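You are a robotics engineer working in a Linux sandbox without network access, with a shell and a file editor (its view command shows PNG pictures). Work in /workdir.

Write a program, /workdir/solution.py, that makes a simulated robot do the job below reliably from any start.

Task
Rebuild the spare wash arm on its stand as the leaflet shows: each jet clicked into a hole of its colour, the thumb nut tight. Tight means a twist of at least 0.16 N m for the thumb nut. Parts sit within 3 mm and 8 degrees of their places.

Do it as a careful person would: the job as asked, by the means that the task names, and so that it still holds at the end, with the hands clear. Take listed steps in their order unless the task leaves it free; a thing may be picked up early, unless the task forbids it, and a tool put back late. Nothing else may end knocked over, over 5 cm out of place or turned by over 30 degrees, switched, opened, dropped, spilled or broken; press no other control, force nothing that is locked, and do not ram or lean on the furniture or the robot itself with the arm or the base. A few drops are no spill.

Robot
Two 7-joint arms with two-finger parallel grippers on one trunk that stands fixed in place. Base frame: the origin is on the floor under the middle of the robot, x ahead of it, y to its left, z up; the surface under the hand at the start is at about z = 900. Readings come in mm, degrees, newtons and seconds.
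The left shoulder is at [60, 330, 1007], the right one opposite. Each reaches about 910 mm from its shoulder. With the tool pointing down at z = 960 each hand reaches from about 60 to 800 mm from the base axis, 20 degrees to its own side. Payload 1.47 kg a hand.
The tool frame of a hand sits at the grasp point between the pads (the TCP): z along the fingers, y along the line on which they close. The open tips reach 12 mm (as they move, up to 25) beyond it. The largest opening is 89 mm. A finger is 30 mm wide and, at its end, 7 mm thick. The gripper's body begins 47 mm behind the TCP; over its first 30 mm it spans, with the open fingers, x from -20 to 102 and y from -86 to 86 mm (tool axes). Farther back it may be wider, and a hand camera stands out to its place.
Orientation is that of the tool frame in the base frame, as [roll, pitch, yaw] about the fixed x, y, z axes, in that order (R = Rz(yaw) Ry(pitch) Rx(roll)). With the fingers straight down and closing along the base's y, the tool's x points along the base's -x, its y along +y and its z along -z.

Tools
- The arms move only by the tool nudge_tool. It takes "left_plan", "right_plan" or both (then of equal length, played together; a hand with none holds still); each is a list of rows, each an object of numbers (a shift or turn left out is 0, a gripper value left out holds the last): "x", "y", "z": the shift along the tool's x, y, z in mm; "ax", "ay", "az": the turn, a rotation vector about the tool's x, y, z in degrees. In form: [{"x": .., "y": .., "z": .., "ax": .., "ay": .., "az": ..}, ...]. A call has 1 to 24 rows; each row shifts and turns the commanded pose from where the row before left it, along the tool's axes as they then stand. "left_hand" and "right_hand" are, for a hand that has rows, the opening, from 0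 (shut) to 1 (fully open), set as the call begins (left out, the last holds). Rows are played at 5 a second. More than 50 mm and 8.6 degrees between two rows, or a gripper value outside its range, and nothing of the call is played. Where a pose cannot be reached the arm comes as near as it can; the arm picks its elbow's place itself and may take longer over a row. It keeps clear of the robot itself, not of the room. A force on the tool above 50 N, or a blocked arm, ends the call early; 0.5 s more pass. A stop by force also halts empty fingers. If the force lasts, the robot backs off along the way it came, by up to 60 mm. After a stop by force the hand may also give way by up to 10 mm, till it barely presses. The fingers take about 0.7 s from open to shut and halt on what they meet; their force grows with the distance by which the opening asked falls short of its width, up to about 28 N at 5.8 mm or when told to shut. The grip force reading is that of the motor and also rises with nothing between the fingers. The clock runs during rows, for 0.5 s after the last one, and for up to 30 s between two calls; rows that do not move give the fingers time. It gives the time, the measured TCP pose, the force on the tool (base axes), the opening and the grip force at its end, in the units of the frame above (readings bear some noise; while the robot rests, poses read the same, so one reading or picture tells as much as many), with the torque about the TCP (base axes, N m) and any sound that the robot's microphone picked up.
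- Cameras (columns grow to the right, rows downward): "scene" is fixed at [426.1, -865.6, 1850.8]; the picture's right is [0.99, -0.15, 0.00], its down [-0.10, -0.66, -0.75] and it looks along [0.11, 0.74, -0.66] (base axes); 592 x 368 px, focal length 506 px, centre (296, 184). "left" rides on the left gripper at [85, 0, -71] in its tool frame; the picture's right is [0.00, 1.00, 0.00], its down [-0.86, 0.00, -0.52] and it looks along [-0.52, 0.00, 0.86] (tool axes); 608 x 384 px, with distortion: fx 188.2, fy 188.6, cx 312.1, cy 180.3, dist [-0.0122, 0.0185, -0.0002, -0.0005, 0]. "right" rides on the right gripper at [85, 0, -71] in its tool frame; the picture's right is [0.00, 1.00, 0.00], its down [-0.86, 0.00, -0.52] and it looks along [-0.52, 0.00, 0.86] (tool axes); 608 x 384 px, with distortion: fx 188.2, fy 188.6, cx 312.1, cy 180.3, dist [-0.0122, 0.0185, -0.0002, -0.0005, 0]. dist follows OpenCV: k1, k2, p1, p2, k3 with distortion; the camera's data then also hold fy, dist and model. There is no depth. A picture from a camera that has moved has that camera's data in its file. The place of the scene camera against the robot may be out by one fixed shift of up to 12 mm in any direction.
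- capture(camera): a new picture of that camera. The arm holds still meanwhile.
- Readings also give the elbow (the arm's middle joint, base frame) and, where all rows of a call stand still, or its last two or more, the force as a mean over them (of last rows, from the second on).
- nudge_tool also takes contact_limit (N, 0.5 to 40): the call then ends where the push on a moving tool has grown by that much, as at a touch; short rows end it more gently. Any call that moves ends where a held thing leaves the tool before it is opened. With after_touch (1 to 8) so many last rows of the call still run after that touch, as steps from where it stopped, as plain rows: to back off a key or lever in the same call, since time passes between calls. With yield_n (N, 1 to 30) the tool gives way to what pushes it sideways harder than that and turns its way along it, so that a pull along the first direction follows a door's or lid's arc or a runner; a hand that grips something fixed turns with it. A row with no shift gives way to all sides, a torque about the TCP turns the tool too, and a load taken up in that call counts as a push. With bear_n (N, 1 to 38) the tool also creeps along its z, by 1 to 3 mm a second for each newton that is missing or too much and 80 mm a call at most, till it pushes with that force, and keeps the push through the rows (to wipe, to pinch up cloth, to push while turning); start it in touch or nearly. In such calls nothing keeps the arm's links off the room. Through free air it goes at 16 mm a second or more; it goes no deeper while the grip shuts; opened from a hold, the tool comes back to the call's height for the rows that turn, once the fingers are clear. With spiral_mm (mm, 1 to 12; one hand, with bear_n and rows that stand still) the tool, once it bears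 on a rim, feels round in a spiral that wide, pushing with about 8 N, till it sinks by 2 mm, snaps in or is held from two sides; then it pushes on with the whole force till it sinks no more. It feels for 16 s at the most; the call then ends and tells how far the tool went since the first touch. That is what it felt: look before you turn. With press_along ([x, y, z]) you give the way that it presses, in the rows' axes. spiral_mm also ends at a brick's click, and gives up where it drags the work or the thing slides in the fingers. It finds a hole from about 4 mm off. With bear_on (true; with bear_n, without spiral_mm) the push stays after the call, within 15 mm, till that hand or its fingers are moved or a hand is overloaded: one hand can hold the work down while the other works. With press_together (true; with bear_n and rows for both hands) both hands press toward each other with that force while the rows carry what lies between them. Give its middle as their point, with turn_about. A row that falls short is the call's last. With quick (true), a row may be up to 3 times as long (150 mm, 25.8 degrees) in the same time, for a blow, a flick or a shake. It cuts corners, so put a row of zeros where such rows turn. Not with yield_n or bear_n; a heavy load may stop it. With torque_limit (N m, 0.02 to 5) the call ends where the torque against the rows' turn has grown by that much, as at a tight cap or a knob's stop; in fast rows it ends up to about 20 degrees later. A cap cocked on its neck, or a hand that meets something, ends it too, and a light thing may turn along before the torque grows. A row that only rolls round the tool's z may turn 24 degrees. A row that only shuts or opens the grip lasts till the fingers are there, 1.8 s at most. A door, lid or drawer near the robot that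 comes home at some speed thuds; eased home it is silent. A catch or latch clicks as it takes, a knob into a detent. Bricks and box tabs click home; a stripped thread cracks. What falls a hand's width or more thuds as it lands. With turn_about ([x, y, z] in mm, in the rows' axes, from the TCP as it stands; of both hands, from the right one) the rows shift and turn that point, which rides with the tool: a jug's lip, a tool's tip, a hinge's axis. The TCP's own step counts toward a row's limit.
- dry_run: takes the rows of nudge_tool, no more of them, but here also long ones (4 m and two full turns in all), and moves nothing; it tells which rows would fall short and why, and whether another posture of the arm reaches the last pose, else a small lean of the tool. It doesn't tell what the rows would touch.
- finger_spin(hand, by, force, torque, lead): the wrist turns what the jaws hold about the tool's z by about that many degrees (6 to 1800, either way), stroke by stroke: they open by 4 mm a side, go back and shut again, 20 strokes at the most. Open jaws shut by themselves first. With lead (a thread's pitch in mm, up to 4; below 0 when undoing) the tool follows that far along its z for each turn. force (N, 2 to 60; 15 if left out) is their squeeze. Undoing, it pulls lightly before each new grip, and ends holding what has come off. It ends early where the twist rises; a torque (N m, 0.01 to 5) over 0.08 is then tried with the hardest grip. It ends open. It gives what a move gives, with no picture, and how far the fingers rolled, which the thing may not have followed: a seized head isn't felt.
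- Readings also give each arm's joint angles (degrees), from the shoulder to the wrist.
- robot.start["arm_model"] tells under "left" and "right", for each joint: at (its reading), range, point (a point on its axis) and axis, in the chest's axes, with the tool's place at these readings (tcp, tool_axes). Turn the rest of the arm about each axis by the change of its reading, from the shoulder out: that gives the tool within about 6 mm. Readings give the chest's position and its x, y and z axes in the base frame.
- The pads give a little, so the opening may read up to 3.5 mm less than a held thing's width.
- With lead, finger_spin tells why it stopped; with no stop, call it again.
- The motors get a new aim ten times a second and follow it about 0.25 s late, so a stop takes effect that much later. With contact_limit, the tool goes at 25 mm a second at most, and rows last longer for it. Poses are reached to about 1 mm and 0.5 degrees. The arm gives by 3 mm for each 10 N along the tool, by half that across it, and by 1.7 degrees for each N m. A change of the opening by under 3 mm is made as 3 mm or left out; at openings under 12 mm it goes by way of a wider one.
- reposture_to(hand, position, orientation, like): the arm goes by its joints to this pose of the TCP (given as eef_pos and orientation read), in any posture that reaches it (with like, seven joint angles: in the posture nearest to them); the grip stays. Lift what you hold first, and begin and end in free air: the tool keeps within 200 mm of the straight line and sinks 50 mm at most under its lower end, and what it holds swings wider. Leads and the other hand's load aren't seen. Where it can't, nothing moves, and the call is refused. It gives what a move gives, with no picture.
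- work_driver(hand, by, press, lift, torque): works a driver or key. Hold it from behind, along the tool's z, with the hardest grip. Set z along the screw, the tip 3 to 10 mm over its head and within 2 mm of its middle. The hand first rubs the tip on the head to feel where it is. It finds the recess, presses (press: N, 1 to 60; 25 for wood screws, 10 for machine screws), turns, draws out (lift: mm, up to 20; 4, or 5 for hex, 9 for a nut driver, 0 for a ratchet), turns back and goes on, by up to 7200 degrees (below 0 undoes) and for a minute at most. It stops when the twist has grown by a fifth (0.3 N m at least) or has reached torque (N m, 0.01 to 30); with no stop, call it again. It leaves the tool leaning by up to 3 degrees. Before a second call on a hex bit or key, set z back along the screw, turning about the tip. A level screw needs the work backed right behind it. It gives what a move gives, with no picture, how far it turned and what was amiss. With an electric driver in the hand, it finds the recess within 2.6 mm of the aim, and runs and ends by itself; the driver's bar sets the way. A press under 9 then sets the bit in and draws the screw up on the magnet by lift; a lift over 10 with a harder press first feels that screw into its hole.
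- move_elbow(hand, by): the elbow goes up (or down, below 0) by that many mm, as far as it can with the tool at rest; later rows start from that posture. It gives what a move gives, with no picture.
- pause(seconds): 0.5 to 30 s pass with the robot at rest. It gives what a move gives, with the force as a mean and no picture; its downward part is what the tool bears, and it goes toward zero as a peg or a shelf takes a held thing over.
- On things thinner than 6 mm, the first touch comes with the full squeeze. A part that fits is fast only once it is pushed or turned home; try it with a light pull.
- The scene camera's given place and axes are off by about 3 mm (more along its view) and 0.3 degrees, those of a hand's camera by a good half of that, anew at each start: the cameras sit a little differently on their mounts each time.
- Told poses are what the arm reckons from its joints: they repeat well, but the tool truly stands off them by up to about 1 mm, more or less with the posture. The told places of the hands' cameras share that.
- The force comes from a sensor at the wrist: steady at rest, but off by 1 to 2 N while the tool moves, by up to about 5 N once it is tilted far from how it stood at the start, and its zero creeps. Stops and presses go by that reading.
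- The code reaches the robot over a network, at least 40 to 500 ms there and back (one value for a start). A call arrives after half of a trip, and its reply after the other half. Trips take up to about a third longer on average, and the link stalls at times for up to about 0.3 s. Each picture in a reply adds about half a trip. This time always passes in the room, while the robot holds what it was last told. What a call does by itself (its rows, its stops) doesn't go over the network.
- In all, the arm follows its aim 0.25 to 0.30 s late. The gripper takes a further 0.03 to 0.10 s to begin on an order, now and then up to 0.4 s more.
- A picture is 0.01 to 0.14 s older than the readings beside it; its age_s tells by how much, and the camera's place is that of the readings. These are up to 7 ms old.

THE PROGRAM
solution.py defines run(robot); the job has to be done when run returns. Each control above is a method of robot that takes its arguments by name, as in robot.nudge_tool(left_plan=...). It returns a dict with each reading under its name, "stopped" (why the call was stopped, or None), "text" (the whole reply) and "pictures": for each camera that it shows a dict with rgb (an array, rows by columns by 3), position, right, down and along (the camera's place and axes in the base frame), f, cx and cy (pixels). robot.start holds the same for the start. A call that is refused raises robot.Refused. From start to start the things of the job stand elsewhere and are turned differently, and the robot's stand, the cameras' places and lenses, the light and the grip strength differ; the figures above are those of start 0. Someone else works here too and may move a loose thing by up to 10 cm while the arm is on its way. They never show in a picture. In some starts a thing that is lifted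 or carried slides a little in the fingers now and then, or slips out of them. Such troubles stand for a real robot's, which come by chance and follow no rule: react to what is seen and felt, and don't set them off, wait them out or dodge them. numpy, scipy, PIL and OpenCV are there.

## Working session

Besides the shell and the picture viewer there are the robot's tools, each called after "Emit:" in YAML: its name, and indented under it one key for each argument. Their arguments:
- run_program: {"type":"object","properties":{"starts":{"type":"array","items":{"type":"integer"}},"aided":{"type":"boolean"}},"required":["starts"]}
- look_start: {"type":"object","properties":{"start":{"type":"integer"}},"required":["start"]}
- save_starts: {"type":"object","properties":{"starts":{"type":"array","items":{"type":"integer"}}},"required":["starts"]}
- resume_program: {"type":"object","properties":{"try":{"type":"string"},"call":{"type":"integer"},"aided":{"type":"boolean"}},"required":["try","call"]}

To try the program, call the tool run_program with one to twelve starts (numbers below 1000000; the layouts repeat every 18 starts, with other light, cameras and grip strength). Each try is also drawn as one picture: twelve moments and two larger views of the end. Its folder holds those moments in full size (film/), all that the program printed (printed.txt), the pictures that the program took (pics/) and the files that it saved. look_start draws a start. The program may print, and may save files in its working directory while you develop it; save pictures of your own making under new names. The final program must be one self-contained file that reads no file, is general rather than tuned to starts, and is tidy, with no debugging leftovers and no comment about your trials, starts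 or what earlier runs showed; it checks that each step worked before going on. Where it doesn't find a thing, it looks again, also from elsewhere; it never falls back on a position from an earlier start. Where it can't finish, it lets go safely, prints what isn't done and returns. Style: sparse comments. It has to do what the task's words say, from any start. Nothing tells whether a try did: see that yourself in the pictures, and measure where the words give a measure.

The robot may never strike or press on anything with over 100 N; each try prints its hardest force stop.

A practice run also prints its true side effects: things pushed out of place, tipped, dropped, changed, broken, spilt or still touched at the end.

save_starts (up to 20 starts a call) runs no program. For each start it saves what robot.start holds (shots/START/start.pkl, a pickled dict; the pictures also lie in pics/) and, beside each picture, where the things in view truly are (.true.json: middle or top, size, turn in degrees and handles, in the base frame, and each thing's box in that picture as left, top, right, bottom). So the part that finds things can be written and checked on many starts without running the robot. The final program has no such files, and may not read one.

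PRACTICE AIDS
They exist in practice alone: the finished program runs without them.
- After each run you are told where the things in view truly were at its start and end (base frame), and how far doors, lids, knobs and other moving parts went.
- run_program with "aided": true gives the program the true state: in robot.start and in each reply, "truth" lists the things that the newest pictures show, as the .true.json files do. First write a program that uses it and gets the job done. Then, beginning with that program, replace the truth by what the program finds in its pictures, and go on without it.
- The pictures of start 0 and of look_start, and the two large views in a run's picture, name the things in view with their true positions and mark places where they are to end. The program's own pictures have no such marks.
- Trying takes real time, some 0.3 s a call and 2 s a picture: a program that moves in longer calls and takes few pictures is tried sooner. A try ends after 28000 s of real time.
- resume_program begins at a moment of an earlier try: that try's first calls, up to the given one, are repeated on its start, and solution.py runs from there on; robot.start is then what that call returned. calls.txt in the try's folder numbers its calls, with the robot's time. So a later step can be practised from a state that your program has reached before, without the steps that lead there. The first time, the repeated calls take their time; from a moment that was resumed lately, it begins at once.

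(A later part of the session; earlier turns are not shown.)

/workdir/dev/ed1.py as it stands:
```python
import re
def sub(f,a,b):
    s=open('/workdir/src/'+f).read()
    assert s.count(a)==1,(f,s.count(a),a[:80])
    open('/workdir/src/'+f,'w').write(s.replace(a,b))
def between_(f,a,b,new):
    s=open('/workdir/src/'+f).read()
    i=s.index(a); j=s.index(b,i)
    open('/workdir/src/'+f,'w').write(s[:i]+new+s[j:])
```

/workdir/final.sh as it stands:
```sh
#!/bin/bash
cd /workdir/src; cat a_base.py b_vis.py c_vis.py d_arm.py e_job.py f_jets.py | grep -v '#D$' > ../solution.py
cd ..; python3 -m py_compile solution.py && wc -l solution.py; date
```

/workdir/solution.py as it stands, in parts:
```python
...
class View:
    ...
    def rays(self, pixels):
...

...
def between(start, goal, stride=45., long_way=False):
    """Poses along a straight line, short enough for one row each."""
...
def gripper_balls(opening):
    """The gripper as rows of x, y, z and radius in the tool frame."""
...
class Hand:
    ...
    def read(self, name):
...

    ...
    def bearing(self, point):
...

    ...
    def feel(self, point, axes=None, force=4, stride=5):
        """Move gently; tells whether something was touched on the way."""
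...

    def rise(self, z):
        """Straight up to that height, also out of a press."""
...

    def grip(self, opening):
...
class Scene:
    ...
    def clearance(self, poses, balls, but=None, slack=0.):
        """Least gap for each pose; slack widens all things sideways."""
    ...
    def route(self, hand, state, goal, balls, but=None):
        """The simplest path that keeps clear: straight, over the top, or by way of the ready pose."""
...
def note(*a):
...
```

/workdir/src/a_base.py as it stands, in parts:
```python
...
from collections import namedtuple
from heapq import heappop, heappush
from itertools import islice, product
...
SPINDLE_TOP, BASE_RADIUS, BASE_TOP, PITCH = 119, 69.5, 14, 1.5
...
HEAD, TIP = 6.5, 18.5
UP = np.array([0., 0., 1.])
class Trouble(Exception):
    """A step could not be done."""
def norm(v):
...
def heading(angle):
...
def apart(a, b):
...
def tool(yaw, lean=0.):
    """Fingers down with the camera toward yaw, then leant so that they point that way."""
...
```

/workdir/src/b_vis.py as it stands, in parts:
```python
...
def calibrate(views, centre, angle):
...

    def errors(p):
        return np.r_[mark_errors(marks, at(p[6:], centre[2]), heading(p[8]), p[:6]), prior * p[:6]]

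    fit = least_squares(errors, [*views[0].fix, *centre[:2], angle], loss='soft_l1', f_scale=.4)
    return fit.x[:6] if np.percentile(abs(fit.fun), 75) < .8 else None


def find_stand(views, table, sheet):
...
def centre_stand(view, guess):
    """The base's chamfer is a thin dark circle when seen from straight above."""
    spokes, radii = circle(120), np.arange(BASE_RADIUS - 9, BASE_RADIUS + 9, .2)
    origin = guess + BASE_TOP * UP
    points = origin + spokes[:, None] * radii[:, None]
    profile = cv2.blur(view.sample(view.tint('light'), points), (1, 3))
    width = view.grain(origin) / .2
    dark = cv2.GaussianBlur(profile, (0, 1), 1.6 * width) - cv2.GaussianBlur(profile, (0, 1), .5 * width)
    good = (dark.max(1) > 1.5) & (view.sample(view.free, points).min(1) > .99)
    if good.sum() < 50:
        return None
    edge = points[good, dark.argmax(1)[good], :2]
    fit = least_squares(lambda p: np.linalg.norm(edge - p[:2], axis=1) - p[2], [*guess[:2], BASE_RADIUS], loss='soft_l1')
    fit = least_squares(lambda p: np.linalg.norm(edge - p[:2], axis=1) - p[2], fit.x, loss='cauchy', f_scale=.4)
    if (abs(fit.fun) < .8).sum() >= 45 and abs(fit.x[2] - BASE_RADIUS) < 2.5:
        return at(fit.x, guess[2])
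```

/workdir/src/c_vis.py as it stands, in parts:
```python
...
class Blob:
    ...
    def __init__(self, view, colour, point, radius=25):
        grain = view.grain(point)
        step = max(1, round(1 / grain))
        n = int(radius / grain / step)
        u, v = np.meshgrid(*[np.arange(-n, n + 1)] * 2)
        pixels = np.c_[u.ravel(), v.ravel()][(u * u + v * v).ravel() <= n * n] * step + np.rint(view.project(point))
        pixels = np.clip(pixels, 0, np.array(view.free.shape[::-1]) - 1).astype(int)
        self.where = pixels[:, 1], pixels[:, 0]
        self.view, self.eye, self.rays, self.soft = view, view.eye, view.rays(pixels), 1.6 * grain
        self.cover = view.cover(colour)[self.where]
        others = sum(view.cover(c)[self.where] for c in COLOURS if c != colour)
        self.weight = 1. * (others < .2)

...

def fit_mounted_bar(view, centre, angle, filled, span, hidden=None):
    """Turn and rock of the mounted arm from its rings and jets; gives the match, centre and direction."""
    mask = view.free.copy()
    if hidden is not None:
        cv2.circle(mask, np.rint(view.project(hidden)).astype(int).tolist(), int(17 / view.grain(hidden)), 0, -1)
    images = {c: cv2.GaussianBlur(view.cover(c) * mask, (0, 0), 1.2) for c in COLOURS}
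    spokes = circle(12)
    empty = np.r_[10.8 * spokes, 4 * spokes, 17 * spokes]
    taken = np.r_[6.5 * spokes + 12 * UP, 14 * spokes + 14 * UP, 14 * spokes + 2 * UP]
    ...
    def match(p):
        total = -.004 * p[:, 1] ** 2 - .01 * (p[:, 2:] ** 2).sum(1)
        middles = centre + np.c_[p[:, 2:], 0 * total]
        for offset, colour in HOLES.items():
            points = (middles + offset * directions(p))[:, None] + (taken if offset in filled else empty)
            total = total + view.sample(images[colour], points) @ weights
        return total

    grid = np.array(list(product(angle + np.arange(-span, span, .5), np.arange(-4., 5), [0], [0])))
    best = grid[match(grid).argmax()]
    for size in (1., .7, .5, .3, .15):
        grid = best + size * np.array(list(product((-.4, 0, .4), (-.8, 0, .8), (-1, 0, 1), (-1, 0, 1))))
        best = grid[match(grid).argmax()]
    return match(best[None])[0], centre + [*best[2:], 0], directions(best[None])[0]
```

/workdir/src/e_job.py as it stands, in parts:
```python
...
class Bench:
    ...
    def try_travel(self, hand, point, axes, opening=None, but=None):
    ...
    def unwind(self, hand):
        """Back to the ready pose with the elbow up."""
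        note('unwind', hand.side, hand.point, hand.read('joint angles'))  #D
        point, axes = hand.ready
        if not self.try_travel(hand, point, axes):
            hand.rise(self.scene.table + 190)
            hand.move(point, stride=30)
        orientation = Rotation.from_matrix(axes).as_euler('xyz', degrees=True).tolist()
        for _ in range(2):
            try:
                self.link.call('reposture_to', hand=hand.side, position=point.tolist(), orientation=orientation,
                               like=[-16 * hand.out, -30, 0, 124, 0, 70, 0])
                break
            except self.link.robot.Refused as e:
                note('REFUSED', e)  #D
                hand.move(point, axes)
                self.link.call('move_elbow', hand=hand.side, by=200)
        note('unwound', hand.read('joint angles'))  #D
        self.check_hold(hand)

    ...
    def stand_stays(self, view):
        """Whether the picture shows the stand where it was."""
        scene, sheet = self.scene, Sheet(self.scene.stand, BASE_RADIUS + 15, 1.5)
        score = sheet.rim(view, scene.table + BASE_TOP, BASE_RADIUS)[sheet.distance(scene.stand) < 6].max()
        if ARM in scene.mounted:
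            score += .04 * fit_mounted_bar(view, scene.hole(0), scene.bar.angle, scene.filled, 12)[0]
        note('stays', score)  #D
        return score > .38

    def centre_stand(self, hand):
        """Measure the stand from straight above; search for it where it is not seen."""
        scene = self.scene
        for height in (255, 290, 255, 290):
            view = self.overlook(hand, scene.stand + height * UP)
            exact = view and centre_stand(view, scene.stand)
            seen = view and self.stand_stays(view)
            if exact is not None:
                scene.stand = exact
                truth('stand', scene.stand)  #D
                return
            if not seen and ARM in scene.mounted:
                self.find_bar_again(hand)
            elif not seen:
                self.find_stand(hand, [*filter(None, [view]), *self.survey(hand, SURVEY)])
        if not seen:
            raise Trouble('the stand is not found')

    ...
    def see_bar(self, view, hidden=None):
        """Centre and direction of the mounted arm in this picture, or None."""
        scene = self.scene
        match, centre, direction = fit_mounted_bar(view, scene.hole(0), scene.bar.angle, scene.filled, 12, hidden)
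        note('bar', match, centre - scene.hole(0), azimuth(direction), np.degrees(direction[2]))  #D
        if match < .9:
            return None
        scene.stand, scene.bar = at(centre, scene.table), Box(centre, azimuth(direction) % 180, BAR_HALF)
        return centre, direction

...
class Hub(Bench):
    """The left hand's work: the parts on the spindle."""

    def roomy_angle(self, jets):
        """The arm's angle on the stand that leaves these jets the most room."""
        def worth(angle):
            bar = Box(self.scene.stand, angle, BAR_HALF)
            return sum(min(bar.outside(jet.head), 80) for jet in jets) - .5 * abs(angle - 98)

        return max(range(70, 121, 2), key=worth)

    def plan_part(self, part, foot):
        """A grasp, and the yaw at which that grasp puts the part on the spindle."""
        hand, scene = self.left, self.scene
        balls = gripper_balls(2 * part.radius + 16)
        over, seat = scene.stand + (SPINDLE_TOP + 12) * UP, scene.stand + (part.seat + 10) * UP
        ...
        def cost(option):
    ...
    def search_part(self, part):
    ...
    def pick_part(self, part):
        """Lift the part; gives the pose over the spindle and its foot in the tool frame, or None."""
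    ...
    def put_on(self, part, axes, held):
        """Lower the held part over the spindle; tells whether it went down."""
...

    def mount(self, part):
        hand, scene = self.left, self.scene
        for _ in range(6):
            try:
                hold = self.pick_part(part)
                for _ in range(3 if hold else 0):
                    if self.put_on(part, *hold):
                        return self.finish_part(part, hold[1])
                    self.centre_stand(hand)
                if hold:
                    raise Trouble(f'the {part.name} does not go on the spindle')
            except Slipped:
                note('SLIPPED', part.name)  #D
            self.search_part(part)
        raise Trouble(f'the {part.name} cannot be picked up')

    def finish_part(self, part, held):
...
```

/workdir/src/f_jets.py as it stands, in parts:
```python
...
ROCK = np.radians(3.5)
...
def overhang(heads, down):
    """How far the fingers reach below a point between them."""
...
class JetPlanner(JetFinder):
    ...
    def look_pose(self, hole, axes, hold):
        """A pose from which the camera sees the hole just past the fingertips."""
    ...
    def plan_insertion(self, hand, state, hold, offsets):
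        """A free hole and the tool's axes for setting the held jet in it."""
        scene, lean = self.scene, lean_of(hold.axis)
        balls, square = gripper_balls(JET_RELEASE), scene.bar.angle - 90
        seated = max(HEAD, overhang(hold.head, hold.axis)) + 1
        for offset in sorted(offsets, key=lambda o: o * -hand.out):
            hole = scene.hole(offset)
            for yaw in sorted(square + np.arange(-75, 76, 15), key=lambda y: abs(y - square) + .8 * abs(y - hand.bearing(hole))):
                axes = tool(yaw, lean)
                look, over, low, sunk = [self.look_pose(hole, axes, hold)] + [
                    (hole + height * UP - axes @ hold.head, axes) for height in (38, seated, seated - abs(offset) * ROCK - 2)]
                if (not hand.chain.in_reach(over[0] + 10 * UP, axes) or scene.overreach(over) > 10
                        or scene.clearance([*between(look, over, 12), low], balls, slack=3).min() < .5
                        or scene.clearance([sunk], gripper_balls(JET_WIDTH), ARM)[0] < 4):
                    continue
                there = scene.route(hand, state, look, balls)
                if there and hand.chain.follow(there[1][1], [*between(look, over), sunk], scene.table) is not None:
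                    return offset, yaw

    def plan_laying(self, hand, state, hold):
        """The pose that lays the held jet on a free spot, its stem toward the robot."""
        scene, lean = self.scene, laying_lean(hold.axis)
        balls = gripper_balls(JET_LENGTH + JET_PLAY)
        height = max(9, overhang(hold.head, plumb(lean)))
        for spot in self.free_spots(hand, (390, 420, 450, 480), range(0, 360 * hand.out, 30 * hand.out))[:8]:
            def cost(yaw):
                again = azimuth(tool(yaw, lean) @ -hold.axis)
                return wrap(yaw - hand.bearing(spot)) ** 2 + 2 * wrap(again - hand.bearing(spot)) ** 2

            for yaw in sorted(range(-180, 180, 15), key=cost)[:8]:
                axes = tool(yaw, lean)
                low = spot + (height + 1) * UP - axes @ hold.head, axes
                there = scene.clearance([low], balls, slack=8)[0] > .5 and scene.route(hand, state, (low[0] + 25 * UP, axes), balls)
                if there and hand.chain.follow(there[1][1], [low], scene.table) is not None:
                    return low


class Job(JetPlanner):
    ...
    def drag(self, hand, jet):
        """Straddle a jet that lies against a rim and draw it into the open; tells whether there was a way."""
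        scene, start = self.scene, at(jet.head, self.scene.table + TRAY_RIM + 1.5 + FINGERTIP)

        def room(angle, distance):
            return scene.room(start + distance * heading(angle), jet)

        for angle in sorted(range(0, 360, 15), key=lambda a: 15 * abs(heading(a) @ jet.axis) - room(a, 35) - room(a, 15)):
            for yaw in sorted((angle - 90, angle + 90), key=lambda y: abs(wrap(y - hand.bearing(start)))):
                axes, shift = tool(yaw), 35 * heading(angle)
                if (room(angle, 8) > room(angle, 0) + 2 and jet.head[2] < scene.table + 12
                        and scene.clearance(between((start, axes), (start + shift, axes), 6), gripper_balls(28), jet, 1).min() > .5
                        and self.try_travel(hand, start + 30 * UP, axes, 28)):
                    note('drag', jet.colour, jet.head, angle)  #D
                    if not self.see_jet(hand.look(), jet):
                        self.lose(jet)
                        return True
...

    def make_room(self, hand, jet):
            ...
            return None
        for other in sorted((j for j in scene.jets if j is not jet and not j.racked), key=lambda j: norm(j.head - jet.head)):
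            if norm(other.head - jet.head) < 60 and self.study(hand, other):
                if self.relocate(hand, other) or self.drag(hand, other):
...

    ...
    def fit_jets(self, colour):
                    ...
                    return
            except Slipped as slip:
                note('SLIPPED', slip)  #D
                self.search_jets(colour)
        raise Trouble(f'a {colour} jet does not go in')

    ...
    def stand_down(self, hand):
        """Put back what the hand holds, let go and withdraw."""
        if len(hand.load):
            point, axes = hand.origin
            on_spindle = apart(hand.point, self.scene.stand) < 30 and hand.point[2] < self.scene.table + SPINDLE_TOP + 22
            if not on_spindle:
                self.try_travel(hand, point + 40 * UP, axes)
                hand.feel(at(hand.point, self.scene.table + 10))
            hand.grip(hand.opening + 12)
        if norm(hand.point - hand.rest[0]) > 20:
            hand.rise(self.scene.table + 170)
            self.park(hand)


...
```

```bash
cd /workdir && python3 - <<'EOF'
exec(open('dev/ed1.py').read())
sub('b_vis.py', '''    fit = least_squares(lambda p: np.linalg.norm(edge - p[:2], axis=1) - p[2], [*guess[:2], BASE_RADIUS], loss='soft_l1')
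    fit = least_squares(lambda p: np.linalg.norm(edge - p[:2], axis=1) - p[2], fit.x, loss='cauchy', f_scale=.4)
''', '''
    def errors(p):
        return np.linalg.norm(edge - p[:2], axis=1) - p[2]

    fit = least_squares(errors, [*guess[:2], BASE_RADIUS], loss='soft_l1')
    fit = least_squares(errors, fit.x, loss='cauchy', f_scale=.4)
''')
sub('c_vis.py', 'def fit_mounted_bar(view, centre, angle, filled, span, hidden=None):', 'def fit_mounted_bar(view, centre, angle, filled, hidden=None):')
sub('c_vis.py', 'np.arange(-span, span, .5)', 'np.arange(-12, 12, .5)')
sub('e_job.py', 'scene.bar.angle, scene.filled, 12)[0]', 'scene.bar.angle, scene.filled)[0]')
sub('e_job.py', 'scene.bar.angle, scene.filled, 12, hidden)', 'scene.bar.angle, scene.filled, hidden)')
sub('e_job.py', '''            except self.link.robot.Refused as e:
                note('REFUSED', e)  #D
''', '''            except self.link.robot.Refused:
                note('REFUSED')  #D
''')
sub('e_job.py', '''            try:
                hold = self.pick_part(part)
                for _ in range(3 if hold else 0):
                    if self.put_on(part, *hold):
                        return self.finish_part(part, hold[1])
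                    self.centre_stand(hand)
                if hold:
                    raise Trouble(f'the {part.name} does not go on the spindle')
            except Slipped:
                note('SLIPPED', part.name)  #D
            self.search_part(part)
''', '''            with suppress(Slipped):
                hold = self.pick_part(part)
                if hold:
                    for _ in range(3):
                        if self.put_on(part, *hold):
                            return self.finish_part(part, hold[1])
                        self.centre_stand(self.left)
                    raise Trouble(f'the {part.name} does not go on the spindle')
            note('AGAIN', part.name)  #D
            self.search_part(part)
''')
sub('e_job.py', '''    def mount(self, part):
        hand, scene = self.left, self.scene
''', '''    def mount(self, part):
''')
sub('e_job.py', '''    """The left hand's work: the parts on the spindle."""

''', '''    """The left hand's work: the parts on the spindle."""

    def __init__(self, robot):
        super().__init__(robot)
        self.arm_in_hand = None

''')
sub('a_base.py', '''from heapq import''', '''from contextlib import suppress
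from heapq import''')
sub('f_jets.py', '''            for yaw in sorted(square + np.arange(-75, 76, 15), key=lambda y: abs(y - square) + .8 * abs(y - hand.bearing(hole))):
                axes = tool(yaw, lean)
                look, over, low, sunk = [self.look_pose(hole, axes, hold)] + [
                    (hole + height * UP - axes @ hold.head, axes) for height in (38, seated, seated - abs(offset) * ROCK - 2)]
''', '''            heights = 38, seated, seated - abs(offset) * ROCK - 2
            for yaw in sorted(yaws, key=lambda y: abs(y - square) + .8 * abs(y - hand.bearing(hole))):
                axes = tool(yaw, lean)
                look = self.look_pose(hole, axes, hold)
                over, low, sunk = [(hole + height * UP - axes @ hold.head, axes) for height in heights]
''')
sub('f_jets.py', '''        seated = max(HEAD, overhang(hold.head, hold.axis)) + 1
        for offset''', '''        seated, yaws = max(HEAD, overhang(hold.head, hold.axis)) + 1, square + np.arange(-75, 76, 15)
        for offset''')
sub('f_jets.py', '''                there = scene.clearance([low], balls, slack=8)[0] > .5 and scene.route(hand, state, (low[0] + 25 * UP, axes), balls)
''', '''                clear = scene.clearance([low], balls, slack=8)[0] > .5
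                there = clear and scene.route(hand, state, (low[0] + 25 * UP, axes), balls)
''')
sub('f_jets.py', '''        for angle in sorted(range(0, 360, 15), key=lambda a: 15 * abs(heading(a) @ jet.axis) - room(a, 35) - room(a, 15)):
''', '''        def cost(angle):
            return 15 * abs(heading(angle) @ jet.axis) - room(angle, 35) - room(angle, 15)

        for angle in sorted(range(0, 360, 15), key=cost):
''')
sub('f_jets.py', '''                if (room(angle, 8) > room(angle, 0) + 2 and jet.head[2] < scene.table + 12
                        and scene.clearance(between((start, axes), (start + shift, axes), 6), gripper_balls(28), jet, 1).min() > .5
''', '''                sweep = between((start, axes), (start + shift, axes), 6)
                if (room(angle, 8) > room(angle, 0) + 2 and jet.head[2] < scene.table + 12
                        and scene.clearance(sweep, gripper_balls(28), jet, 1).min() > .5
''')
sub('f_jets.py', '''        for other in sorted((j for j in scene.jets if j is not jet and not j.racked), key=lambda j: norm(j.head - jet.head)):
''', '''        others = [other for other in scene.jets if other is not jet and not other.racked]
        for other in sorted(others, key=lambda j: norm(j.head - jet.head)):
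''')
sub('f_jets.py', '''            except Slipped as slip:
                note('SLIPPED', slip)  #D
''', '''            except Slipped:
                note('SLIPPED')  #D
''')
sub('f_jets.py', '''        if len(hand.load):
            point, axes = hand.origin
            on_spindle = apart(hand.point, self.scene.stand) < 30 and hand.point[2] < self.scene.table + SPINDLE_TOP + 22
            if not on_spindle:
                self.try_travel(hand, point + 40 * UP, axes)
                hand.feel(at(hand.point, self.scene.table + 10))
            hand.grip(hand.opening + 12)
        if norm(hand.point - hand.rest[0]) > 20:
            hand.rise(self.scene.table + 170)
''', '''        scene = self.scene
        if len(hand.load):
            point, axes = hand.origin
            on_spindle = apart(hand.point, scene.stand) < 30 and hand.point[2] < scene.table + SPINDLE_TOP + 22
            if not on_spindle:
                self.try_travel(hand, point + 40 * UP, axes)
                hand.feel(at(hand.point, scene.table + 10))
            hand.grip(hand.opening + 12)
        if norm(hand.point - hand.rest[0]) > 20:
            hand.rise(scene.table + 170)
''')
EOF
./final.sh; awk 'length>120' solution.py; grep -nE "note\(|truth|dump\(|trace\(|keep\(|open\(|pickle" solution.py
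cat > dev/lint.py <<'EOF'
import ast, builtins, symtable, sys, re
src=open('/workdir/solution.py').read(); tree=ast.parse(src)
top=symtable.symtable(src,'s','exec')
G={s.get_name() for s in top.get_symbols() if s.is_assigned() or s.is_imported() or s.is_namespace()}
def walk(t):
    for s in t.get_symbols():
        if s.is_global() and s.is_referenced() and s.get_name() not in G and not hasattr(builtins,s.get_name()): print('undefined',s.get_name(),t.get_name())
    for c in t.get_children(): walk(c)
walk(top)
for n in G:
    if len(re.findall(r'\b'+n+r'\b',src))<2: print('unused global',n)
for f in ast.walk(tree):
    if isinstance(f,ast.FunctionDef):
        if not f.name.startswith('__') and len(re.findall(r'\b'+f.name+r'\b',src))<2: print('unused def',f.name)
        st={x.id for x in ast.walk(f) if isinstance(x,ast.Name) and isinstance(x.ctx,ast.Store)}|{a.arg for a in f.args.args}
        ld={x.id for x in ast.walk(f) if isinstance(x,ast.Name) and isinstance(x.ctx,ast.Load)}
        for n in st-ld-{'_','self'}: print('unused local',f.name,n)
at={x.attr for x in ast.walk(tree) if isinstance(x,ast.Attribute) and isinstance(x.ctx,ast.Store)}
al={x.attr for x in ast.walk(tree) if isinstance(x,ast.Attribute) and isinstance(x.ctx,ast.Load)}
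print('attrs never read',at-al)
EOF
python3 dev/lint.py; grep -n "#" solution.py
```

```text
2040 solution.py
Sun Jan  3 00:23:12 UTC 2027
1692:                cost += .3 * sum(np.trace(axes.T @ other) > 2.85 for other in tried)
attrs never read {'view'}
12:# Lengths are in mm, angles in degrees; heights of parts count from the table.
27:# A jet is two convex bodies, each a list of (offset from the head's centre toward the tip, radius).
1977:            # A jet that is down and bears the whole push time after time is home, even unheard.
```

```bash
cd /workdir && python3 - <<'EOF'
exec(open('dev/ed1.py').read())
sub('c_vis.py', 'self.view, self.eye, self.rays, self.soft = view, view.eye, view.rays(pixels), 1.6 * grain', 'self.eye, self.rays, self.soft = view.eye, view.rays(pixels), 1.6 * grain')
EOF
./final.sh; python3 dev/lint.py; grep -n "\.view\b" solution.py; cp solution.py final_v1.py; df -h /workdir | tail -1
```

```text
2040 solution.py
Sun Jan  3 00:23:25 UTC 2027
attrs never read set()
/dev/vda        252G  4.0G   78G   5% /
```

Emit:
run_program:
  starts: [107,108,109,110,111,112,113,114,115,116,117,118]

```text
start 107: the program ran to its end; ended at 934 s after 658 calls; force stops 0; side effects: none; picture: runs/019_start107/film.png
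truly, at the start (base frame, mm): spindle stand middle [590.0, 30.0, 959.0], turned -90.0 degrees; bearing ring middle [562.0, 156.0, 906.0], turned -58.0 degrees; spare wash arm middle [450.0, 32.0, 913.0], turned -85.0 degrees; hub bush middle [666.0, 273.0, 920.0], turned -98.0 degrees; rinse rose middle [678.0, 350.0, 911.0], turned -98.0 degrees; thumb nut middle [589.0, 365.0, 913.0], turned -98.0 degrees; spray jet middle [558.0, -298.0, 921.0], turned -90.0 degrees; spray jet middle [530.0, -149.0, 909.0], turned -170.0 degrees; spray jet middle [570.0, -175.0, 909.0], turned -86.0 degrees; spray jet middle [603.0, -298.0, 921.0], turned -90.0 degrees; spray jet middle [648.0, -242.0, 921.0], turned -90.0 degrees; spray jet middle [513.0, -298.0, 921.0], turned -90.0 degrees; spray jet middle [648.0, -298.0, 921.0], turned -90.0 degrees; spray jet middle [489.0, -190.0, 909.0], turned 47.0 degrees; jet tray middle [580.0, -270.0, 910.0], turned -90.0 degrees; hub parts tray middle [628.0, 319.0, 911.0], turned -98.0 degrees
truly, at the end (base frame, mm): spindle stand middle [590.0, 30.0, 959.0], turned -90.0 degrees; spare wash arm middle [592.0, 31.0, 965.0], turned -65.0 degrees; hub bush middle [591.0, 31.0, 974.0], turned -123.0 degrees; rinse rose middle [591.0, 31.0, 997.0], turned -174.0 degrees; thumb nut middle [590.0, 31.0, 1014.0], turned -128.0 degrees; spray jet middle [569.0, 81.0, 975.0], turned -62.0 degrees; spray jet middle [632.0, -55.0, 975.0], turned -95.0 degrees; spray jet middle [649.0, -92.0, 975.0], turned -101.0 degrees; spray jet middle [518.0, 189.0, 975.0], turned -65.0 degrees; spray jet middle [552.0, 117.0, 975.0], turned -78.0 degrees; spray jet middle [615.0, -19.0, 975.0], turned -66.0 degrees; spray jet middle [535.0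, 153.0, 975.0], turned -66.0 degrees; spray jet middle [666.0, -128.0, 975.0], turned -124.0 degrees; jet tray middle [580.0, -270.0, 910.0], turned -90.0 degrees; hub parts tray middle [628.0, 319.0, 911.0], turned -98.0 degrees

start 108: the program ran to its end; ended at 204 s after 130 calls; force stops 0; side effects: none; picture: runs/019_start108/film.png
truly, at the start (base frame, mm): spindle stand middle [640.0, 106.0, 959.0], turned -87.0 degrees; bearing ring middle [589.0, 250.0, 906.0], turned 27.0 degrees; spare wash arm middle [495.0, 82.0, 913.0], turned -87.0 degrees; hub bush middle [675.0, 350.0, 920.0], turned -90.0 degrees; rinse rose middle [675.0, 428.0, 911.0], turned -90.0 degrees; thumb nut middle [585.0, 430.0, 913.0], turned -90.0 degrees; spray jet middle [607.0, -246.0, 920.0], turned -91.0 degrees; spray jet middle [585.0, -89.0, 909.0], turned -143.0 degrees; spray jet middle [593.0, -124.0, 909.0], turned 97.0 degrees; spray jet middle [652.0, -247.0, 920.0], turned -91.0 degrees; spray jet middle [699.0, -192.0, 920.0], turned -91.0 degrees; spray jet middle [562.0, -245.0, 920.0], turned -91.0 degrees; spray jet middle [697.0, -248.0, 920.0], turned -91.0 degrees; spray jet middle [642.0, -136.0, 909.0], turned -28.0 degrees; label drawer middle [351.0, 0.0, 771.0], slid to 0.0 (shut 0.0, open 240.0); jet tray middle [631.0, -218.0, 910.0], turned -91.0 degrees
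truly, at the end (base frame, mm): spindle stand middle [640.0, 106.0, 959.0], turned -87.0 degrees; bearing ring middle [640.0, 107.0, 946.0], turned 16.0 degrees; spare wash arm middle [496.0, 84.0, 913.0], turned -87.0 degrees; hub bush middle [675.0, 350.0, 920.0], turned -90.0 degrees; rinse rose middle [675.0, 428.0, 911.0], turned -90.0 degrees; thumb nut middle [585.0, 430.0, 913.0], turned -90.0 degrees; spray jet middle [607.0, -246.0, 920.0], turned -91.0 degrees; spray jet middle [585.0, -89.0, 909.0], turned -143.0 degrees; spray jet middle [593.0, -124.0, 909.0], turned 97.0 degrees; spray jet middle [652.0, -247.0, 920.0], turned -91.0 degrees; spray jet middle [699.0, -192.0, 920.0], turned -91.0 degrees; spray jet middle [562.0, -245.0, 920.0], turned -91.0 degrees; spray jet middle [697.0, -248.0, 920.0], turned -91.0 degrees; spray jet middle [642.0, -136.0, 909.0], turned -28.0 degrees; hub parts tray middle [630.0, 390.0, 911.0], turned -90.0 degrees
truly, parts that move: label drawer slides from 0 (shut) to 240 (open) mm: 0 at the start, 0 to 0 on the way, 0 at the end
Stopped, as the stand is not found. Not done: wash arm, hub bush, rinse rose, thumb nut, red jet, yellow jet, blue jet, blue jet, blue jet, blue jet, yellow jet, red jet.

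start 109: the program ran to its end; ended at 919 s after 630 calls; force stops 0; side effects: none; picture: runs/019_start109/film.png
truly, at the start (base frame, mm): spindle stand middle [589.0, 97.0, 959.0], turned -85.0 degrees; bearing ring middle [561.0, 301.0, 906.0], turned -168.0 degrees; spare wash arm middle [449.0, 135.0, 913.0], turned -97.0 degrees; hub bush middle [621.0, 406.0, 920.0], turned -91.0 degrees; rinse rose middle [622.0, 484.0, 911.0], turned -91.0 degrees; thumb nut middle [532.0, 487.0, 913.0], turned -91.0 degrees; spray jet middle [562.0, -199.0, 920.0], turned -87.0 degrees; spray jet middle [604.0, -141.0, 920.0], turned -87.0 degrees; spray jet middle [563.0, -35.0, 909.0], turned -165.0 degrees; spray jet middle [607.0, -197.0, 920.0], turned -87.0 degrees; spray jet middle [649.0, -138.0, 920.0], turned -87.0 degrees; spray jet middle [517.0, -202.0, 920.0], turned -87.0 degrees; spray jet middle [652.0, -194.0, 920.0], turned -87.0 degrees; spray jet middle [486.0, -91.0, 912.0], turned 32.0 degrees; jet tray middle [583.0, -170.0, 910.0], turned -87.0 degrees; hub parts tray middle [577.0, 447.0, 911.0], turned -91.0 degrees
truly, at the end (base frame, mm): spindle stand middle [590.0, 97.0, 959.0], turned -85.0 degrees; bearing ring middle [590.0, 97.0, 946.0], turned 172.0 degrees; spare wash arm middle [590.0, 97.0, 965.0], turned -62.0 degrees; hub bush middle [590.0, 97.0, 974.0], turned -124.0 degrees; rinse rose middle [590.0, 97.0, 997.0], turned -161.0 degrees; thumb nut middle [590.0, 97.0, 1014.0], turned -127.0 degrees; spray jet middle [617.0, 49.0, 975.0], turned -75.0 degrees; spray jet middle [564.0, 146.0, 975.0], turned -71.0 degrees; spray jet middle [655.0, -21.0, 975.0], turned -86.0 degrees; spray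 jet middle [507.0, 251.0, 975.0], turned -75.0 degrees; spray jet middle [545.0, 181.0, 975.0], turned -72.0 degrees; spray jet middle [636.0, 14.0, 975.0], turned -75.0 degrees; spray jet middle [526.0, 216.0, 975.0], turned -77.0 degrees; spray jet middle [674.0, -56.0, 975.0], turned 33.0 degrees; hub parts tray middle [577.0, 447.0, 911.0], turned -91.0 degrees

start 110: the program ran to its end; ended at 1161 s after 662 calls; force stops 0; side effects: none; picture: runs/019_start110/film.png
truly, at the start (base frame, mm): spindle stand middle [605.0, -41.0, 959.0], turned -97.0 degrees; bearing ring middle [582.0, 91.0, 906.0], turned 179.0 degrees; spare wash arm middle [482.0, 36.0, 913.0], turned -89.0 degrees; hub bush middle [675.0, 200.0, 920.0], turned -90.0 degrees; rinse rose middle [675.0, 278.0, 911.0], turned -90.0 degrees; thumb nut middle [585.0, 280.0, 913.0], turned -90.0 degrees; spray jet middle [608.0, -398.0, 920.0], turned -90.0 degrees; spray jet middle [510.0, -325.0, 909.0], turned 55.0 degrees; spray jet middle [567.0, -253.0, 909.0], turned 73.0 degrees; spray jet middle [653.0, -398.0, 920.0], turned -90.0 degrees; spray jet middle [698.0, -342.0, 920.0], turned -90.0 degrees; spray jet middle [563.0, -398.0, 920.0], turned -90.0 degrees; spray jet middle [698.0, -398.0, 920.0], turned -90.0 degrees; spray jet middle [655.0, -227.0, 909.0], turned 166.0 degrees
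truly, at the end (base frame, mm): spindle stand middle [605.0, -42.0, 959.0], turned -97.0 degrees; bearing ring middle [606.0, -41.0, 946.0], turned 162.0 degrees; spare wash arm middle [606.0, -41.0, 965.0], turned -110.0 degrees; hub bush middle [606.0, -41.0, 974.0], turned -109.0 degrees; rinse rose middle [606.0, -41.0, 997.0], turned -76.0 degrees; thumb nut middle [605.0, -41.0, 1014.0], turned -113.0 degrees; spray jet middle [625.0, 11.0, 975.0], turned -92.0 degrees; spray jet middle [574.0, -130.0, 975.0], turned 161.0 degrees; spray jet middle [561.0, -168.0, 975.0], turned -139.0 degrees; spray jet middle [665.0, 124.0, 975.0], turned -103.0 degrees; spray jet middle [638.0, 49.0, 975.0], turned -108.0 degrees; spray jet middle [588.0, -92.0, 975.0], turned -97.0 degrees; spray jet middle [651.0, 87.0, 975.0], turned -110.0 degrees; spray jet middle [548.0, -206.0, 975.0], turned 145.0 degrees; jet tray middle [630.0, -370.0, 910.0], turned -90.0 degrees; sixth-size steel pan middle [570.0, 760.0, 920.0], turned 90.0 degrees
truly, parts that move: label drawer slides from 0 (shut) to 240 (open) mm: 0 at the start, 0 to 0 on the way, 0 at the end

start 111: the program ran to its end; ended at 262 s after 153 calls; force stops 0; side effects: none; picture: runs/019_start111/film.png
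truly, at the start (base frame, mm): spindle stand middle [642.0, -30.0, 959.0], turned -93.0 degrees; bearing ring middle [613.0, 234.0, 910.0], turned -2.0 degrees; spare wash arm middle [484.0, -33.0, 913.0], turned -84.0 degrees; hub bush middle [678.0, 256.0, 920.0], turned -79.0 degrees; rinse rose middle [664.0, 333.0, 911.0], turned -79.0 degrees; thumb nut middle [575.0, 318.0, 913.0], turned -79.0 degrees; spray jet middle [608.0, -348.0, 920.0], turned -90.0 degrees; spray jet middle [660.0, -261.0, 916.0], turned -96.0 degrees; spray jet middle [630.0, -204.0, 909.0], turned -74.0 degrees; spray jet middle [653.0, -348.0, 920.0], turned -90.0 degrees; spray jet middle [698.0, -292.0, 920.0], turned -90.0 degrees; spray jet middle [563.0, -348.0, 920.0], turned -90.0 degrees; spray jet middle [698.0, -348.0, 920.0], turned -90.0 degrees; spray jet middle [509.0, -328.0, 909.0], turned -171.0 degrees; label drawer middle [351.0, -100.0, 771.0], slid to 0.0 (shut 0.0, open 240.0)
truly, at the end (base frame, mm): spindle stand middle [639.0, -32.0, 959.0], turned -93.0 degrees; bearing ring middle [639.0, -20.0, 946.0], turned -2.0 degrees; spare wash arm middle [643.0, -30.0, 965.0], turned 6.0 degrees; hub bush middle [639.0, -31.0, 994.0], turned -95.0 degrees; rinse rose middle [664.0, 333.0, 911.0], turned -79.0 degrees; thumb nut middle [575.0, 318.0, 913.0], turned -79.0 degrees; spray jet middle [608.0, -348.0, 920.0], turned -90.0 degrees; spray jet middle [660.0, -261.0, 916.0], turned -96.0 degrees; spray jet middle [630.0, -204.0, 909.0], turned -74.0 degrees; spray jet middle [653.0, -348.0, 920.0], turned -90.0 degrees; spray jet middle [698.0, -292.0, 920.0], turned -90.0 degrees; spray jet middle [563.0, -348.0, 920.0], turned -90.0 degrees; spray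 jet middle [698.0, -348.0, 920.0], turned -90.0 degrees; spray jet middle [509.0, -328.0, 909.0], turned -171.0 degrees; jet tray middle [630.0, -320.0, 910.0], turned -90.0 degrees; hub parts tray middle [627.0, 287.0, 911.0], turned -79.0 degrees
truly, parts that move: label drawer slides from 0 (shut) to 240 (open) mm: 0 at the start, 0 to 0 on the way, 0 at the end
Stopped, as the hub bush does not go home. Not done: hub bush, rinse rose, thumb nut, red jet, yellow jet, blue jet, blue jet, blue jet, blue jet, yellow jet, red jet.

start 112: the program ran to its end; ended at 1233 s after 733 calls; force stops 0; side effects: none; picture: runs/019_start112/film.png
truly, at the start (base frame, mm): spindle stand middle [587.0, -13.0, 959.0], turned -87.0 degrees; bearing ring middle [535.0, 180.0, 906.0], turned -108.0 degrees; spare wash arm middle [425.0, 51.0, 913.0], turned -90.0 degrees; hub bush middle [626.0, 315.0, 920.0], turned -82.0 degrees; rinse rose middle [616.0, 392.0, 911.0], turned -82.0 degrees; thumb nut middle [527.0, 382.0, 913.0], turned -82.0 degrees; spray jet middle [581.0, -296.0, 921.0], turned -88.0 degrees; spray jet middle [642.0, -173.0, 909.0], turned 30.0 degrees; spray jet middle [486.0, -229.0, 912.0], turned -165.0 degrees; spray jet middle [626.0, -295.0, 921.0], turned -88.0 degrees; spray jet middle [669.0, -237.0, 921.0], turned -88.0 degrees; spray jet middle [536.0, -297.0, 921.0], turned -88.0 degrees; spray jet middle [671.0, -293.0, 921.0], turned -88.0 degrees; spray jet middle [531.0, -161.0, 909.0], turned -144.0 degrees; jet tray middle [602.0, -267.0, 910.0], turned -88.0 degrees
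truly, at the end (base frame, mm): spindle stand middle [587.0, -13.0, 959.0], turned -87.0 degrees; bearing ring middle [588.0, -12.0, 946.0], turned -122.0 degrees; spare wash arm middle [587.0, -12.0, 965.0], turned -74.0 degrees; hub bush middle [588.0, -12.0, 974.0], turned -127.0 degrees; rinse rose middle [588.0, -12.0, 997.0], turned -90.0 degrees; thumb nut middle [587.0, -12.0, 1014.0], turned -121.0 degrees; spray jet middle [572.0, 41.0, 975.0], turned -69.0 degrees; spray jet middle [614.0, -103.0, 975.0], turned 58.0 degrees; spray jet middle [625.0, -142.0, 975.0], turned -92.0 degrees; spray jet middle [539.0, 156.0, 975.0], turned -72.0 degrees; spray jet middle [561.0, 79.0, 975.0], turned -87.0 degrees; spray jet middle [603.0, -65.0, 975.0], turned -74.0 degrees; spray jet middle [550.0, 118.0, 975.0], turned -70.0 degrees; spray jet middle [636.0, -180.0, 975.0], turned -102.0 degrees; hub parts tray middle [576.0, 348.0, 911.0], turned -82.0 degrees; jet tray middle [602.0, -267.0, 910.0], turned -88.0 degrees

start 113: the program ran to its end; ended at 1189 s after 651 calls; force stops 0; side effects: none; picture: runs/019_start113/film.png
truly, at the start (base frame, mm): spindle stand middle [592.0, 32.0, 959.0], turned -100.0 degrees; bearing ring middle [541.0, 180.0, 906.0], turned -31.0 degrees; spare wash arm middle [425.0, 26.0, 913.0], turned -97.0 degrees; hub bush middle [648.0, 295.0, 920.0], turned -90.0 degrees; rinse rose middle [648.0, 373.0, 911.0], turned -90.0 degrees; thumb nut middle [558.0, 376.0, 913.0], turned -90.0 degrees; spray jet middle [543.0, -298.0, 921.0], turned -89.0 degrees; spray jet middle [494.0, -212.0, 915.0], turned -103.0 degrees; spray jet middle [587.0, -210.0, 915.0], turned 94.0 degrees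; spray jet middle [588.0, -297.0, 921.0], turned -89.0 degrees; spray jet middle [632.0, -240.0, 921.0], turned -89.0 degrees; spray jet middle [498.0, -299.0, 921.0], turned -89.0 degrees; spray jet middle [633.0, -296.0, 921.0], turned -89.0 degrees; spray jet middle [603.0, -161.0, 909.0], turned 62.0 degrees; jet tray middle [565.0, -269.0, 910.0], turned -89.0 degrees; hub parts tray middle [603.0, 335.0, 911.0], turned -90.0 degrees
truly, at the end (base frame, mm): spindle stand middle [592.0, 32.0, 959.0], turned -100.0 degrees; spare wash arm middle [593.0, 32.0, 965.0], turned -60.0 degrees; hub bush middle [593.0, 32.0, 974.0], turned -117.0 degrees; rinse rose middle [593.0, 32.0, 997.0], turned -156.0 degrees; thumb nut middle [592.0, 33.0, 1014.0], turned -179.0 degrees; spray jet middle [620.0, -15.0, 975.0], turned -60.0 degrees; spray jet middle [640.0, -50.0, 975.0], turned -92.0 degrees; spray jet middle [659.0, -85.0, 975.0], turned -49.0 degrees; spray jet middle [506.0, 185.0, 974.0], turned -29.0 degrees; spray jet middle [546.0, 115.0, 975.0], turned -73.0 degrees; spray jet middle [565.0, 80.0, 975.0], turned -58.0 degrees; spray jet middle [526.0, 150.0, 974.0], turned -57.0 degrees; spray jet middle [679.0, -120.0, 975.0], turned -121.0 degrees; jet tray middle [565.0, -270.0, 910.0], turned -89.0 degrees; hub parts tray middle [603.0, 335.0, 911.0], turned -90.0 degrees

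start 114: the program ran to its end; ended at 1022 s after 676 calls; force stops 0; side effects: none; picture: runs/019_start114/film.png
truly, at the start (base frame, mm): spindle stand middle [639.0, 51.0, 959.0], turned -94.0 degrees; bearing ring middle [578.0, 186.0, 906.0], turned 46.0 degrees; spare wash arm middle [486.0, 41.0, 913.0], turned -96.0 degrees; hub bush middle [666.0, 313.0, 920.0], turned -85.0 degrees; rinse rose middle [659.0, 390.0, 911.0], turned -85.0 degrees; thumb nut middle [569.0, 384.0, 913.0], turned -85.0 degrees; spray jet middle [605.0, -305.0, 920.0], turned -91.0 degrees; spray jet middle [567.0, -170.0, 909.0], turned 103.0 degrees; spray jet middle [673.0, -140.0, 909.0], turned 163.0 degrees; spray jet middle [650.0, -306.0, 920.0], turned -91.0 degrees; spray jet middle [696.0, -250.0, 920.0], turned -91.0 degrees; spray jet middle [560.0, -304.0, 920.0], turned -91.0 degrees; spray jet middle [695.0, -306.0, 920.0], turned -91.0 degrees; spray jet middle [638.0, -150.0, 909.0], turned 162.0 degrees; jet tray middle [628.0, -277.0, 910.0], turned -91.0 degrees
truly, at the end (base frame, mm): spindle stand middle [640.0, 51.0, 959.0], turned -94.0 degrees; bearing ring middle [641.0, 51.0, 946.0], turned 35.0 degrees; spare wash arm middle [640.0, 51.0, 965.0], turned -63.0 degrees; hub bush middle [640.0, 51.0, 974.0], turned -105.0 degrees; rinse rose middle [640.0, 51.0, 997.0], turned -159.0 degrees; thumb nut middle [640.0, 51.0, 1014.0], turned -112.0 degrees; spray jet middle [615.0, 100.0, 975.0], turned -62.0 degrees; spray jet middle [683.0, -34.0, 975.0], turned -107.0 degrees; spray jet middle [701.0, -69.0, 975.0], turned -135.0 degrees; spray jet middle [560.0, 207.0, 975.0], turned -64.0 degrees; spray jet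 middle [597.0, 136.0, 975.0], turned -75.0 degrees; spray jet middle [665.0, 2.0, 975.0], turned -64.0 degrees; spray jet middle [579.0, 171.0, 975.0], turned -65.0 degrees; spray jet middle [720.0, -105.0, 975.0], turned -122.0 degrees; hub parts tray middle [618.0, 348.0, 911.0], turned -85.0 degrees; jet tray middle [628.0, -277.0, 910.0], turned -91.0 degrees
truly, parts that move: label drawer slides from 0 (shut) to 240 (open) mm: 0 at the start, 0 to 0 on the way, 0 at the end

start 115: the program ran to its end; ended at 1076 s after 740 calls; force stops 0; side effects: none; picture: runs/019_start115/film.png
truly, at the start (base frame, mm): spindle stand middle [585.0, 36.0, 959.0], turned -94.0 degrees; bearing ring middle [561.0, 161.0, 906.0], turned -97.0 degrees; spare wash arm middle [452.0, 33.0, 913.0], turned -90.0 degrees; hub bush middle [607.0, 304.0, 920.0], turned -95.0 degrees; rinse rose middle [615.0, 382.0, 911.0], turned -95.0 degrees; thumb nut middle [525.0, 392.0, 913.0], turned -95.0 degrees; spray jet middle [557.0, -296.0, 920.0], turned -96.0 degrees; spray jet middle [579.0, -205.0, 917.0], turned -73.0 degrees; spray jet middle [596.0, -181.0, 909.0], turned -104.0 degrees; spray jet middle [602.0, -300.0, 920.0], turned -96.0 degrees; spray jet middle [652.0, -249.0, 920.0], turned -96.0 degrees; spray jet middle [512.0, -291.0, 920.0], turned -96.0 degrees; spray jet middle [646.0, -305.0, 920.0], turned -96.0 degrees; spray jet middle [471.0, -242.0, 912.0], turned 147.0 degrees; jet tray middle [582.0, -270.0, 910.0], turned -96.0 degrees
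truly, at the end (base frame, mm): spindle stand middle [585.0, 36.0, 959.0], turned -94.0 degrees; spare wash arm middle [586.0, 37.0, 965.0], turned -60.0 degrees; hub bush middle [586.0, 37.0, 974.0], turned -122.0 degrees; rinse rose middle [586.0, 37.0, 997.0], turned -160.0 degrees; thumb nut middle [585.0, 37.0, 1014.0], turned -133.0 degrees; spray jet middle [613.0, -11.0, 975.0], turned -69.0 degrees; spray jet middle [538.0, 119.0, 975.0], turned 137.0 degrees; spray jet middle [653.0, -80.0, 975.0], turned -99.0 degrees; spray jet middle [498.0, 188.0, 975.0], turned -67.0 degrees; spray jet middle [558.0, 84.0, 975.0], turned -81.0 degrees; spray jet middle [633.0, -45.0, 975.0], turned -67.0 degrees; spray jet middle [518.0, 154.0, 975.0], turned -60.0 degrees; spray jet middle [673.0, -115.0, 975.0], turned 96.0 degrees; hub parts tray middle [566.0, 348.0, 911.0], turned -95.0 degrees; jet tray middle [582.0, -270.0, 910.0], turned -96.0 degrees

start 116: the program ran to its end; ended at 900 s after 607 calls; force stops 0; side effects: none; picture: runs/019_start116/film.png
truly, at the start (base frame, mm): spindle stand middle [591.0, 23.0, 959.0], turned -93.0 degrees; bearing ring middle [569.0, 166.0, 906.0], turned -145.0 degrees; spare wash arm middle [440.0, 16.0, 913.0], turned -90.0 degrees; hub bush middle [655.0, 285.0, 920.0], turned -87.0 degrees; rinse rose middle [651.0, 363.0, 911.0], turned -87.0 degrees; thumb nut middle [561.0, 360.0, 913.0], turned -87.0 degrees; spray jet middle [558.0, -298.0, 920.0], turned -90.0 degrees; spray jet middle [614.0, -166.0, 909.0], turned -92.0 degrees; spray jet middle [485.0, -129.0, 909.0], turned 128.0 degrees; spray jet middle [603.0, -298.0, 920.0], turned -90.0 degrees; spray jet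 middle [648.0, -242.0, 920.0], turned -90.0 degrees; spray jet middle [513.0, -298.0, 920.0], turned -90.0 degrees; spray jet middle [648.0, -298.0, 920.0], turned -90.0 degrees; spray jet middle [559.0, -179.0, 909.0], turned 113.0 degrees; jet tray middle [580.0, -270.0, 910.0], turned -90.0 degrees; hub parts tray middle [608.0, 323.0, 911.0], turned -87.0 degrees
truly, at the end (base frame, mm): spindle stand middle [591.0, 23.0, 959.0], turned -94.0 degrees; spare wash arm middle [592.0, 24.0, 965.0], turned -60.0 degrees; hub bush middle [592.0, 24.0, 974.0], turned -112.0 degrees; rinse rose middle [592.0, 24.0, 997.0], turned -74.0 degrees; thumb nut middle [591.0, 24.0, 1014.0], turned -113.0 degrees; spray jet middle [564.0, 71.0, 975.0], turned -59.0 degrees; spray jet middle [640.0, -58.0, 975.0], turned -119.0 degrees; spray jet middle [660.0, -93.0, 975.0], turned 149.0 degrees; spray jet middle [503.0, 175.0, 975.0], turned -60.0 degrees; spray jet middle [544.0, 106.0, 975.0], turned -74.0 degrees; spray jet middle [619.0, -24.0, 975.0], turned -60.0 degrees; spray jet middle [524.0, 140.0, 975.0], turned -62.0 degrees; spray jet middle [680.0, -127.0, 975.0], turned -103.0 degrees; hub parts tray middle [607.0, 323.0, 911.0], turned -87.0 degrees; jet tray middle [580.0, -270.0, 910.0], turned -90.0 degrees

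start 117: the program ran to its end; ended at 1299 s after 713 calls; force stops 0; side effects: none; picture: runs/019_start117/film.png
truly, at the start (base frame, mm): spindle stand middle [647.0, 41.0, 959.0], turned -90.0 degrees; bearing ring middle [618.0, 190.0, 906.0], turned -152.0 degrees; spare wash arm middle [526.0, 168.0, 913.0], turned -90.0 degrees; hub bush middle [744.0, 295.0, 920.0], turned -95.0 degrees; rinse rose middle [751.0, 373.0, 911.0], turned -95.0 degrees; thumb nut middle [661.0, 382.0, 913.0], turned -95.0 degrees; spray jet middle [658.0, -298.0, 921.0], turned -90.0 degrees; spray jet middle [703.0, -242.0, 921.0], turned -90.0 degrees; spray jet middle [586.0, -187.0, 909.0], turned -62.0 degrees; spray jet middle [703.0, -298.0, 921.0], turned -90.0 degrees; spray jet middle [748.0, -242.0, 921.0], turned -90.0 degrees; spray jet middle [613.0, -298.0, 921.0], turned -90.0 degrees; spray jet middle [748.0, -298.0, 921.0], turned -90.0 degrees; spray jet middle [643.0, -188.0, 909.0], turned -32.0 degrees; label drawer middle [401.0, -50.0, 771.0], slid to 0.0 (shut 0.0, open 240.0)
truly, at the end (base frame, mm): spindle stand middle [648.0, 41.0, 959.0], turned -91.0 degrees; bearing ring middle [648.0, 42.0, 946.0], turned -154.0 degrees; spare wash arm middle [648.0, 42.0, 965.0], turned -68.0 degrees; hub bush middle [648.0, 42.0, 974.0], turned -120.0 degrees; rinse rose middle [648.0, 42.0, 997.0], turned -65.0 degrees; thumb nut middle [648.0, 42.0, 1014.0], turned 170.0 degrees; spray jet middle [669.0, -9.0, 975.0], turned -69.0 degrees; spray jet middle [628.0, 93.0, 975.0], turned -81.0 degrees; spray jet middle [699.0, -83.0, 975.0], turned -36.0 degrees; spray jet middle [582.0, 204.0, 975.0], turned -68.0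 degrees; spray jet middle [612.0, 130.0, 975.0], turned -66.0 degrees; spray jet middle [684.0, -46.0, 975.0], turned -69.0 degrees; spray jet middle [597.0, 167.0, 975.0], turned -64.0 degrees; spray jet middle [714.0, -120.0, 975.0], turned -48.0 degrees
truly, parts that move: label drawer slides from 0 (shut) to 240 (open) mm: 0 at the start, 0 to 0 on the way, 0 at the end

start 118: the program ran to its end; ended at 1254 s after 715 calls; force stops 0; side effects: none; picture: runs/019_start118/film.png
truly, at the start (base frame, mm): spindle stand middle [640.0, 80.0, 959.0], turned -90.0 degrees; bearing ring middle [624.0, 258.0, 906.0], turned 101.0 degrees; spare wash arm middle [478.0, 92.0, 913.0], turned -85.0 degrees; hub bush middle [659.0, 357.0, 920.0], turned -89.0 degrees; rinse rose middle [658.0, 435.0, 911.0], turned -89.0 degrees; thumb nut middle [568.0, 435.0, 913.0], turned -89.0 degrees; spray jet middle [619.0, -255.0, 920.0], turned -87.0 degrees; spray jet middle [627.0, -135.0, 909.0], turned 12.0 degrees; spray jet middle [574.0, -144.0, 909.0], turned 128.0 degrees; spray jet middle [664.0, -253.0, 920.0], turned -87.0 degrees; spray jet middle [706.0, -195.0, 920.0], turned -87.0 degrees; spray jet middle [574.0, -257.0, 920.0], turned -87.0 degrees; spray jet middle [709.0, -251.0, 920.0], turned -87.0 degrees; spray jet middle [519.0, -156.0, 909.0], turned -165.0 degrees; jet tray middle [640.0, -226.0, 910.0], turned -87.0 degrees
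truly, at the end (base frame, mm): spindle stand middle [640.0, 80.0, 959.0], turned -90.0 degrees; bearing ring middle [641.0, 81.0, 946.0], turned 81.0 degrees; spare wash arm middle [641.0, 81.0, 965.0], turned -67.0 degrees; hub bush middle [641.0, 81.0, 974.0], turned -114.0 degrees; rinse rose middle [641.0, 81.0, 997.0], turned -153.0 degrees; thumb nut middle [640.0, 81.0, 1014.0], turned -125.0 degrees; spray jet middle [619.0, 132.0, 975.0], turned -80.0 degrees; spray jet middle [679.0, -6.0, 975.0], turned 155.0 degrees; spray jet middle [695.0, -43.0, 975.0], turned -142.0 degrees; spray jet middle [572.0, 242.0, 975.0], turned -52.0 degrees; spray jet middle [604.0, 168.0, 975.0], turned -79.0 degrees; spray jet middle [663.0, 31.0, 975.0], turned -81.0 degrees; spray jet middle [588.0, 205.0, 975.0], turned -64.0 degrees; spray jet middle [710.0, -79.0, 975.0], turned -31.0 degrees; hub parts tray middle [613.0, 396.0, 911.0], turned -89.0 degrees
```

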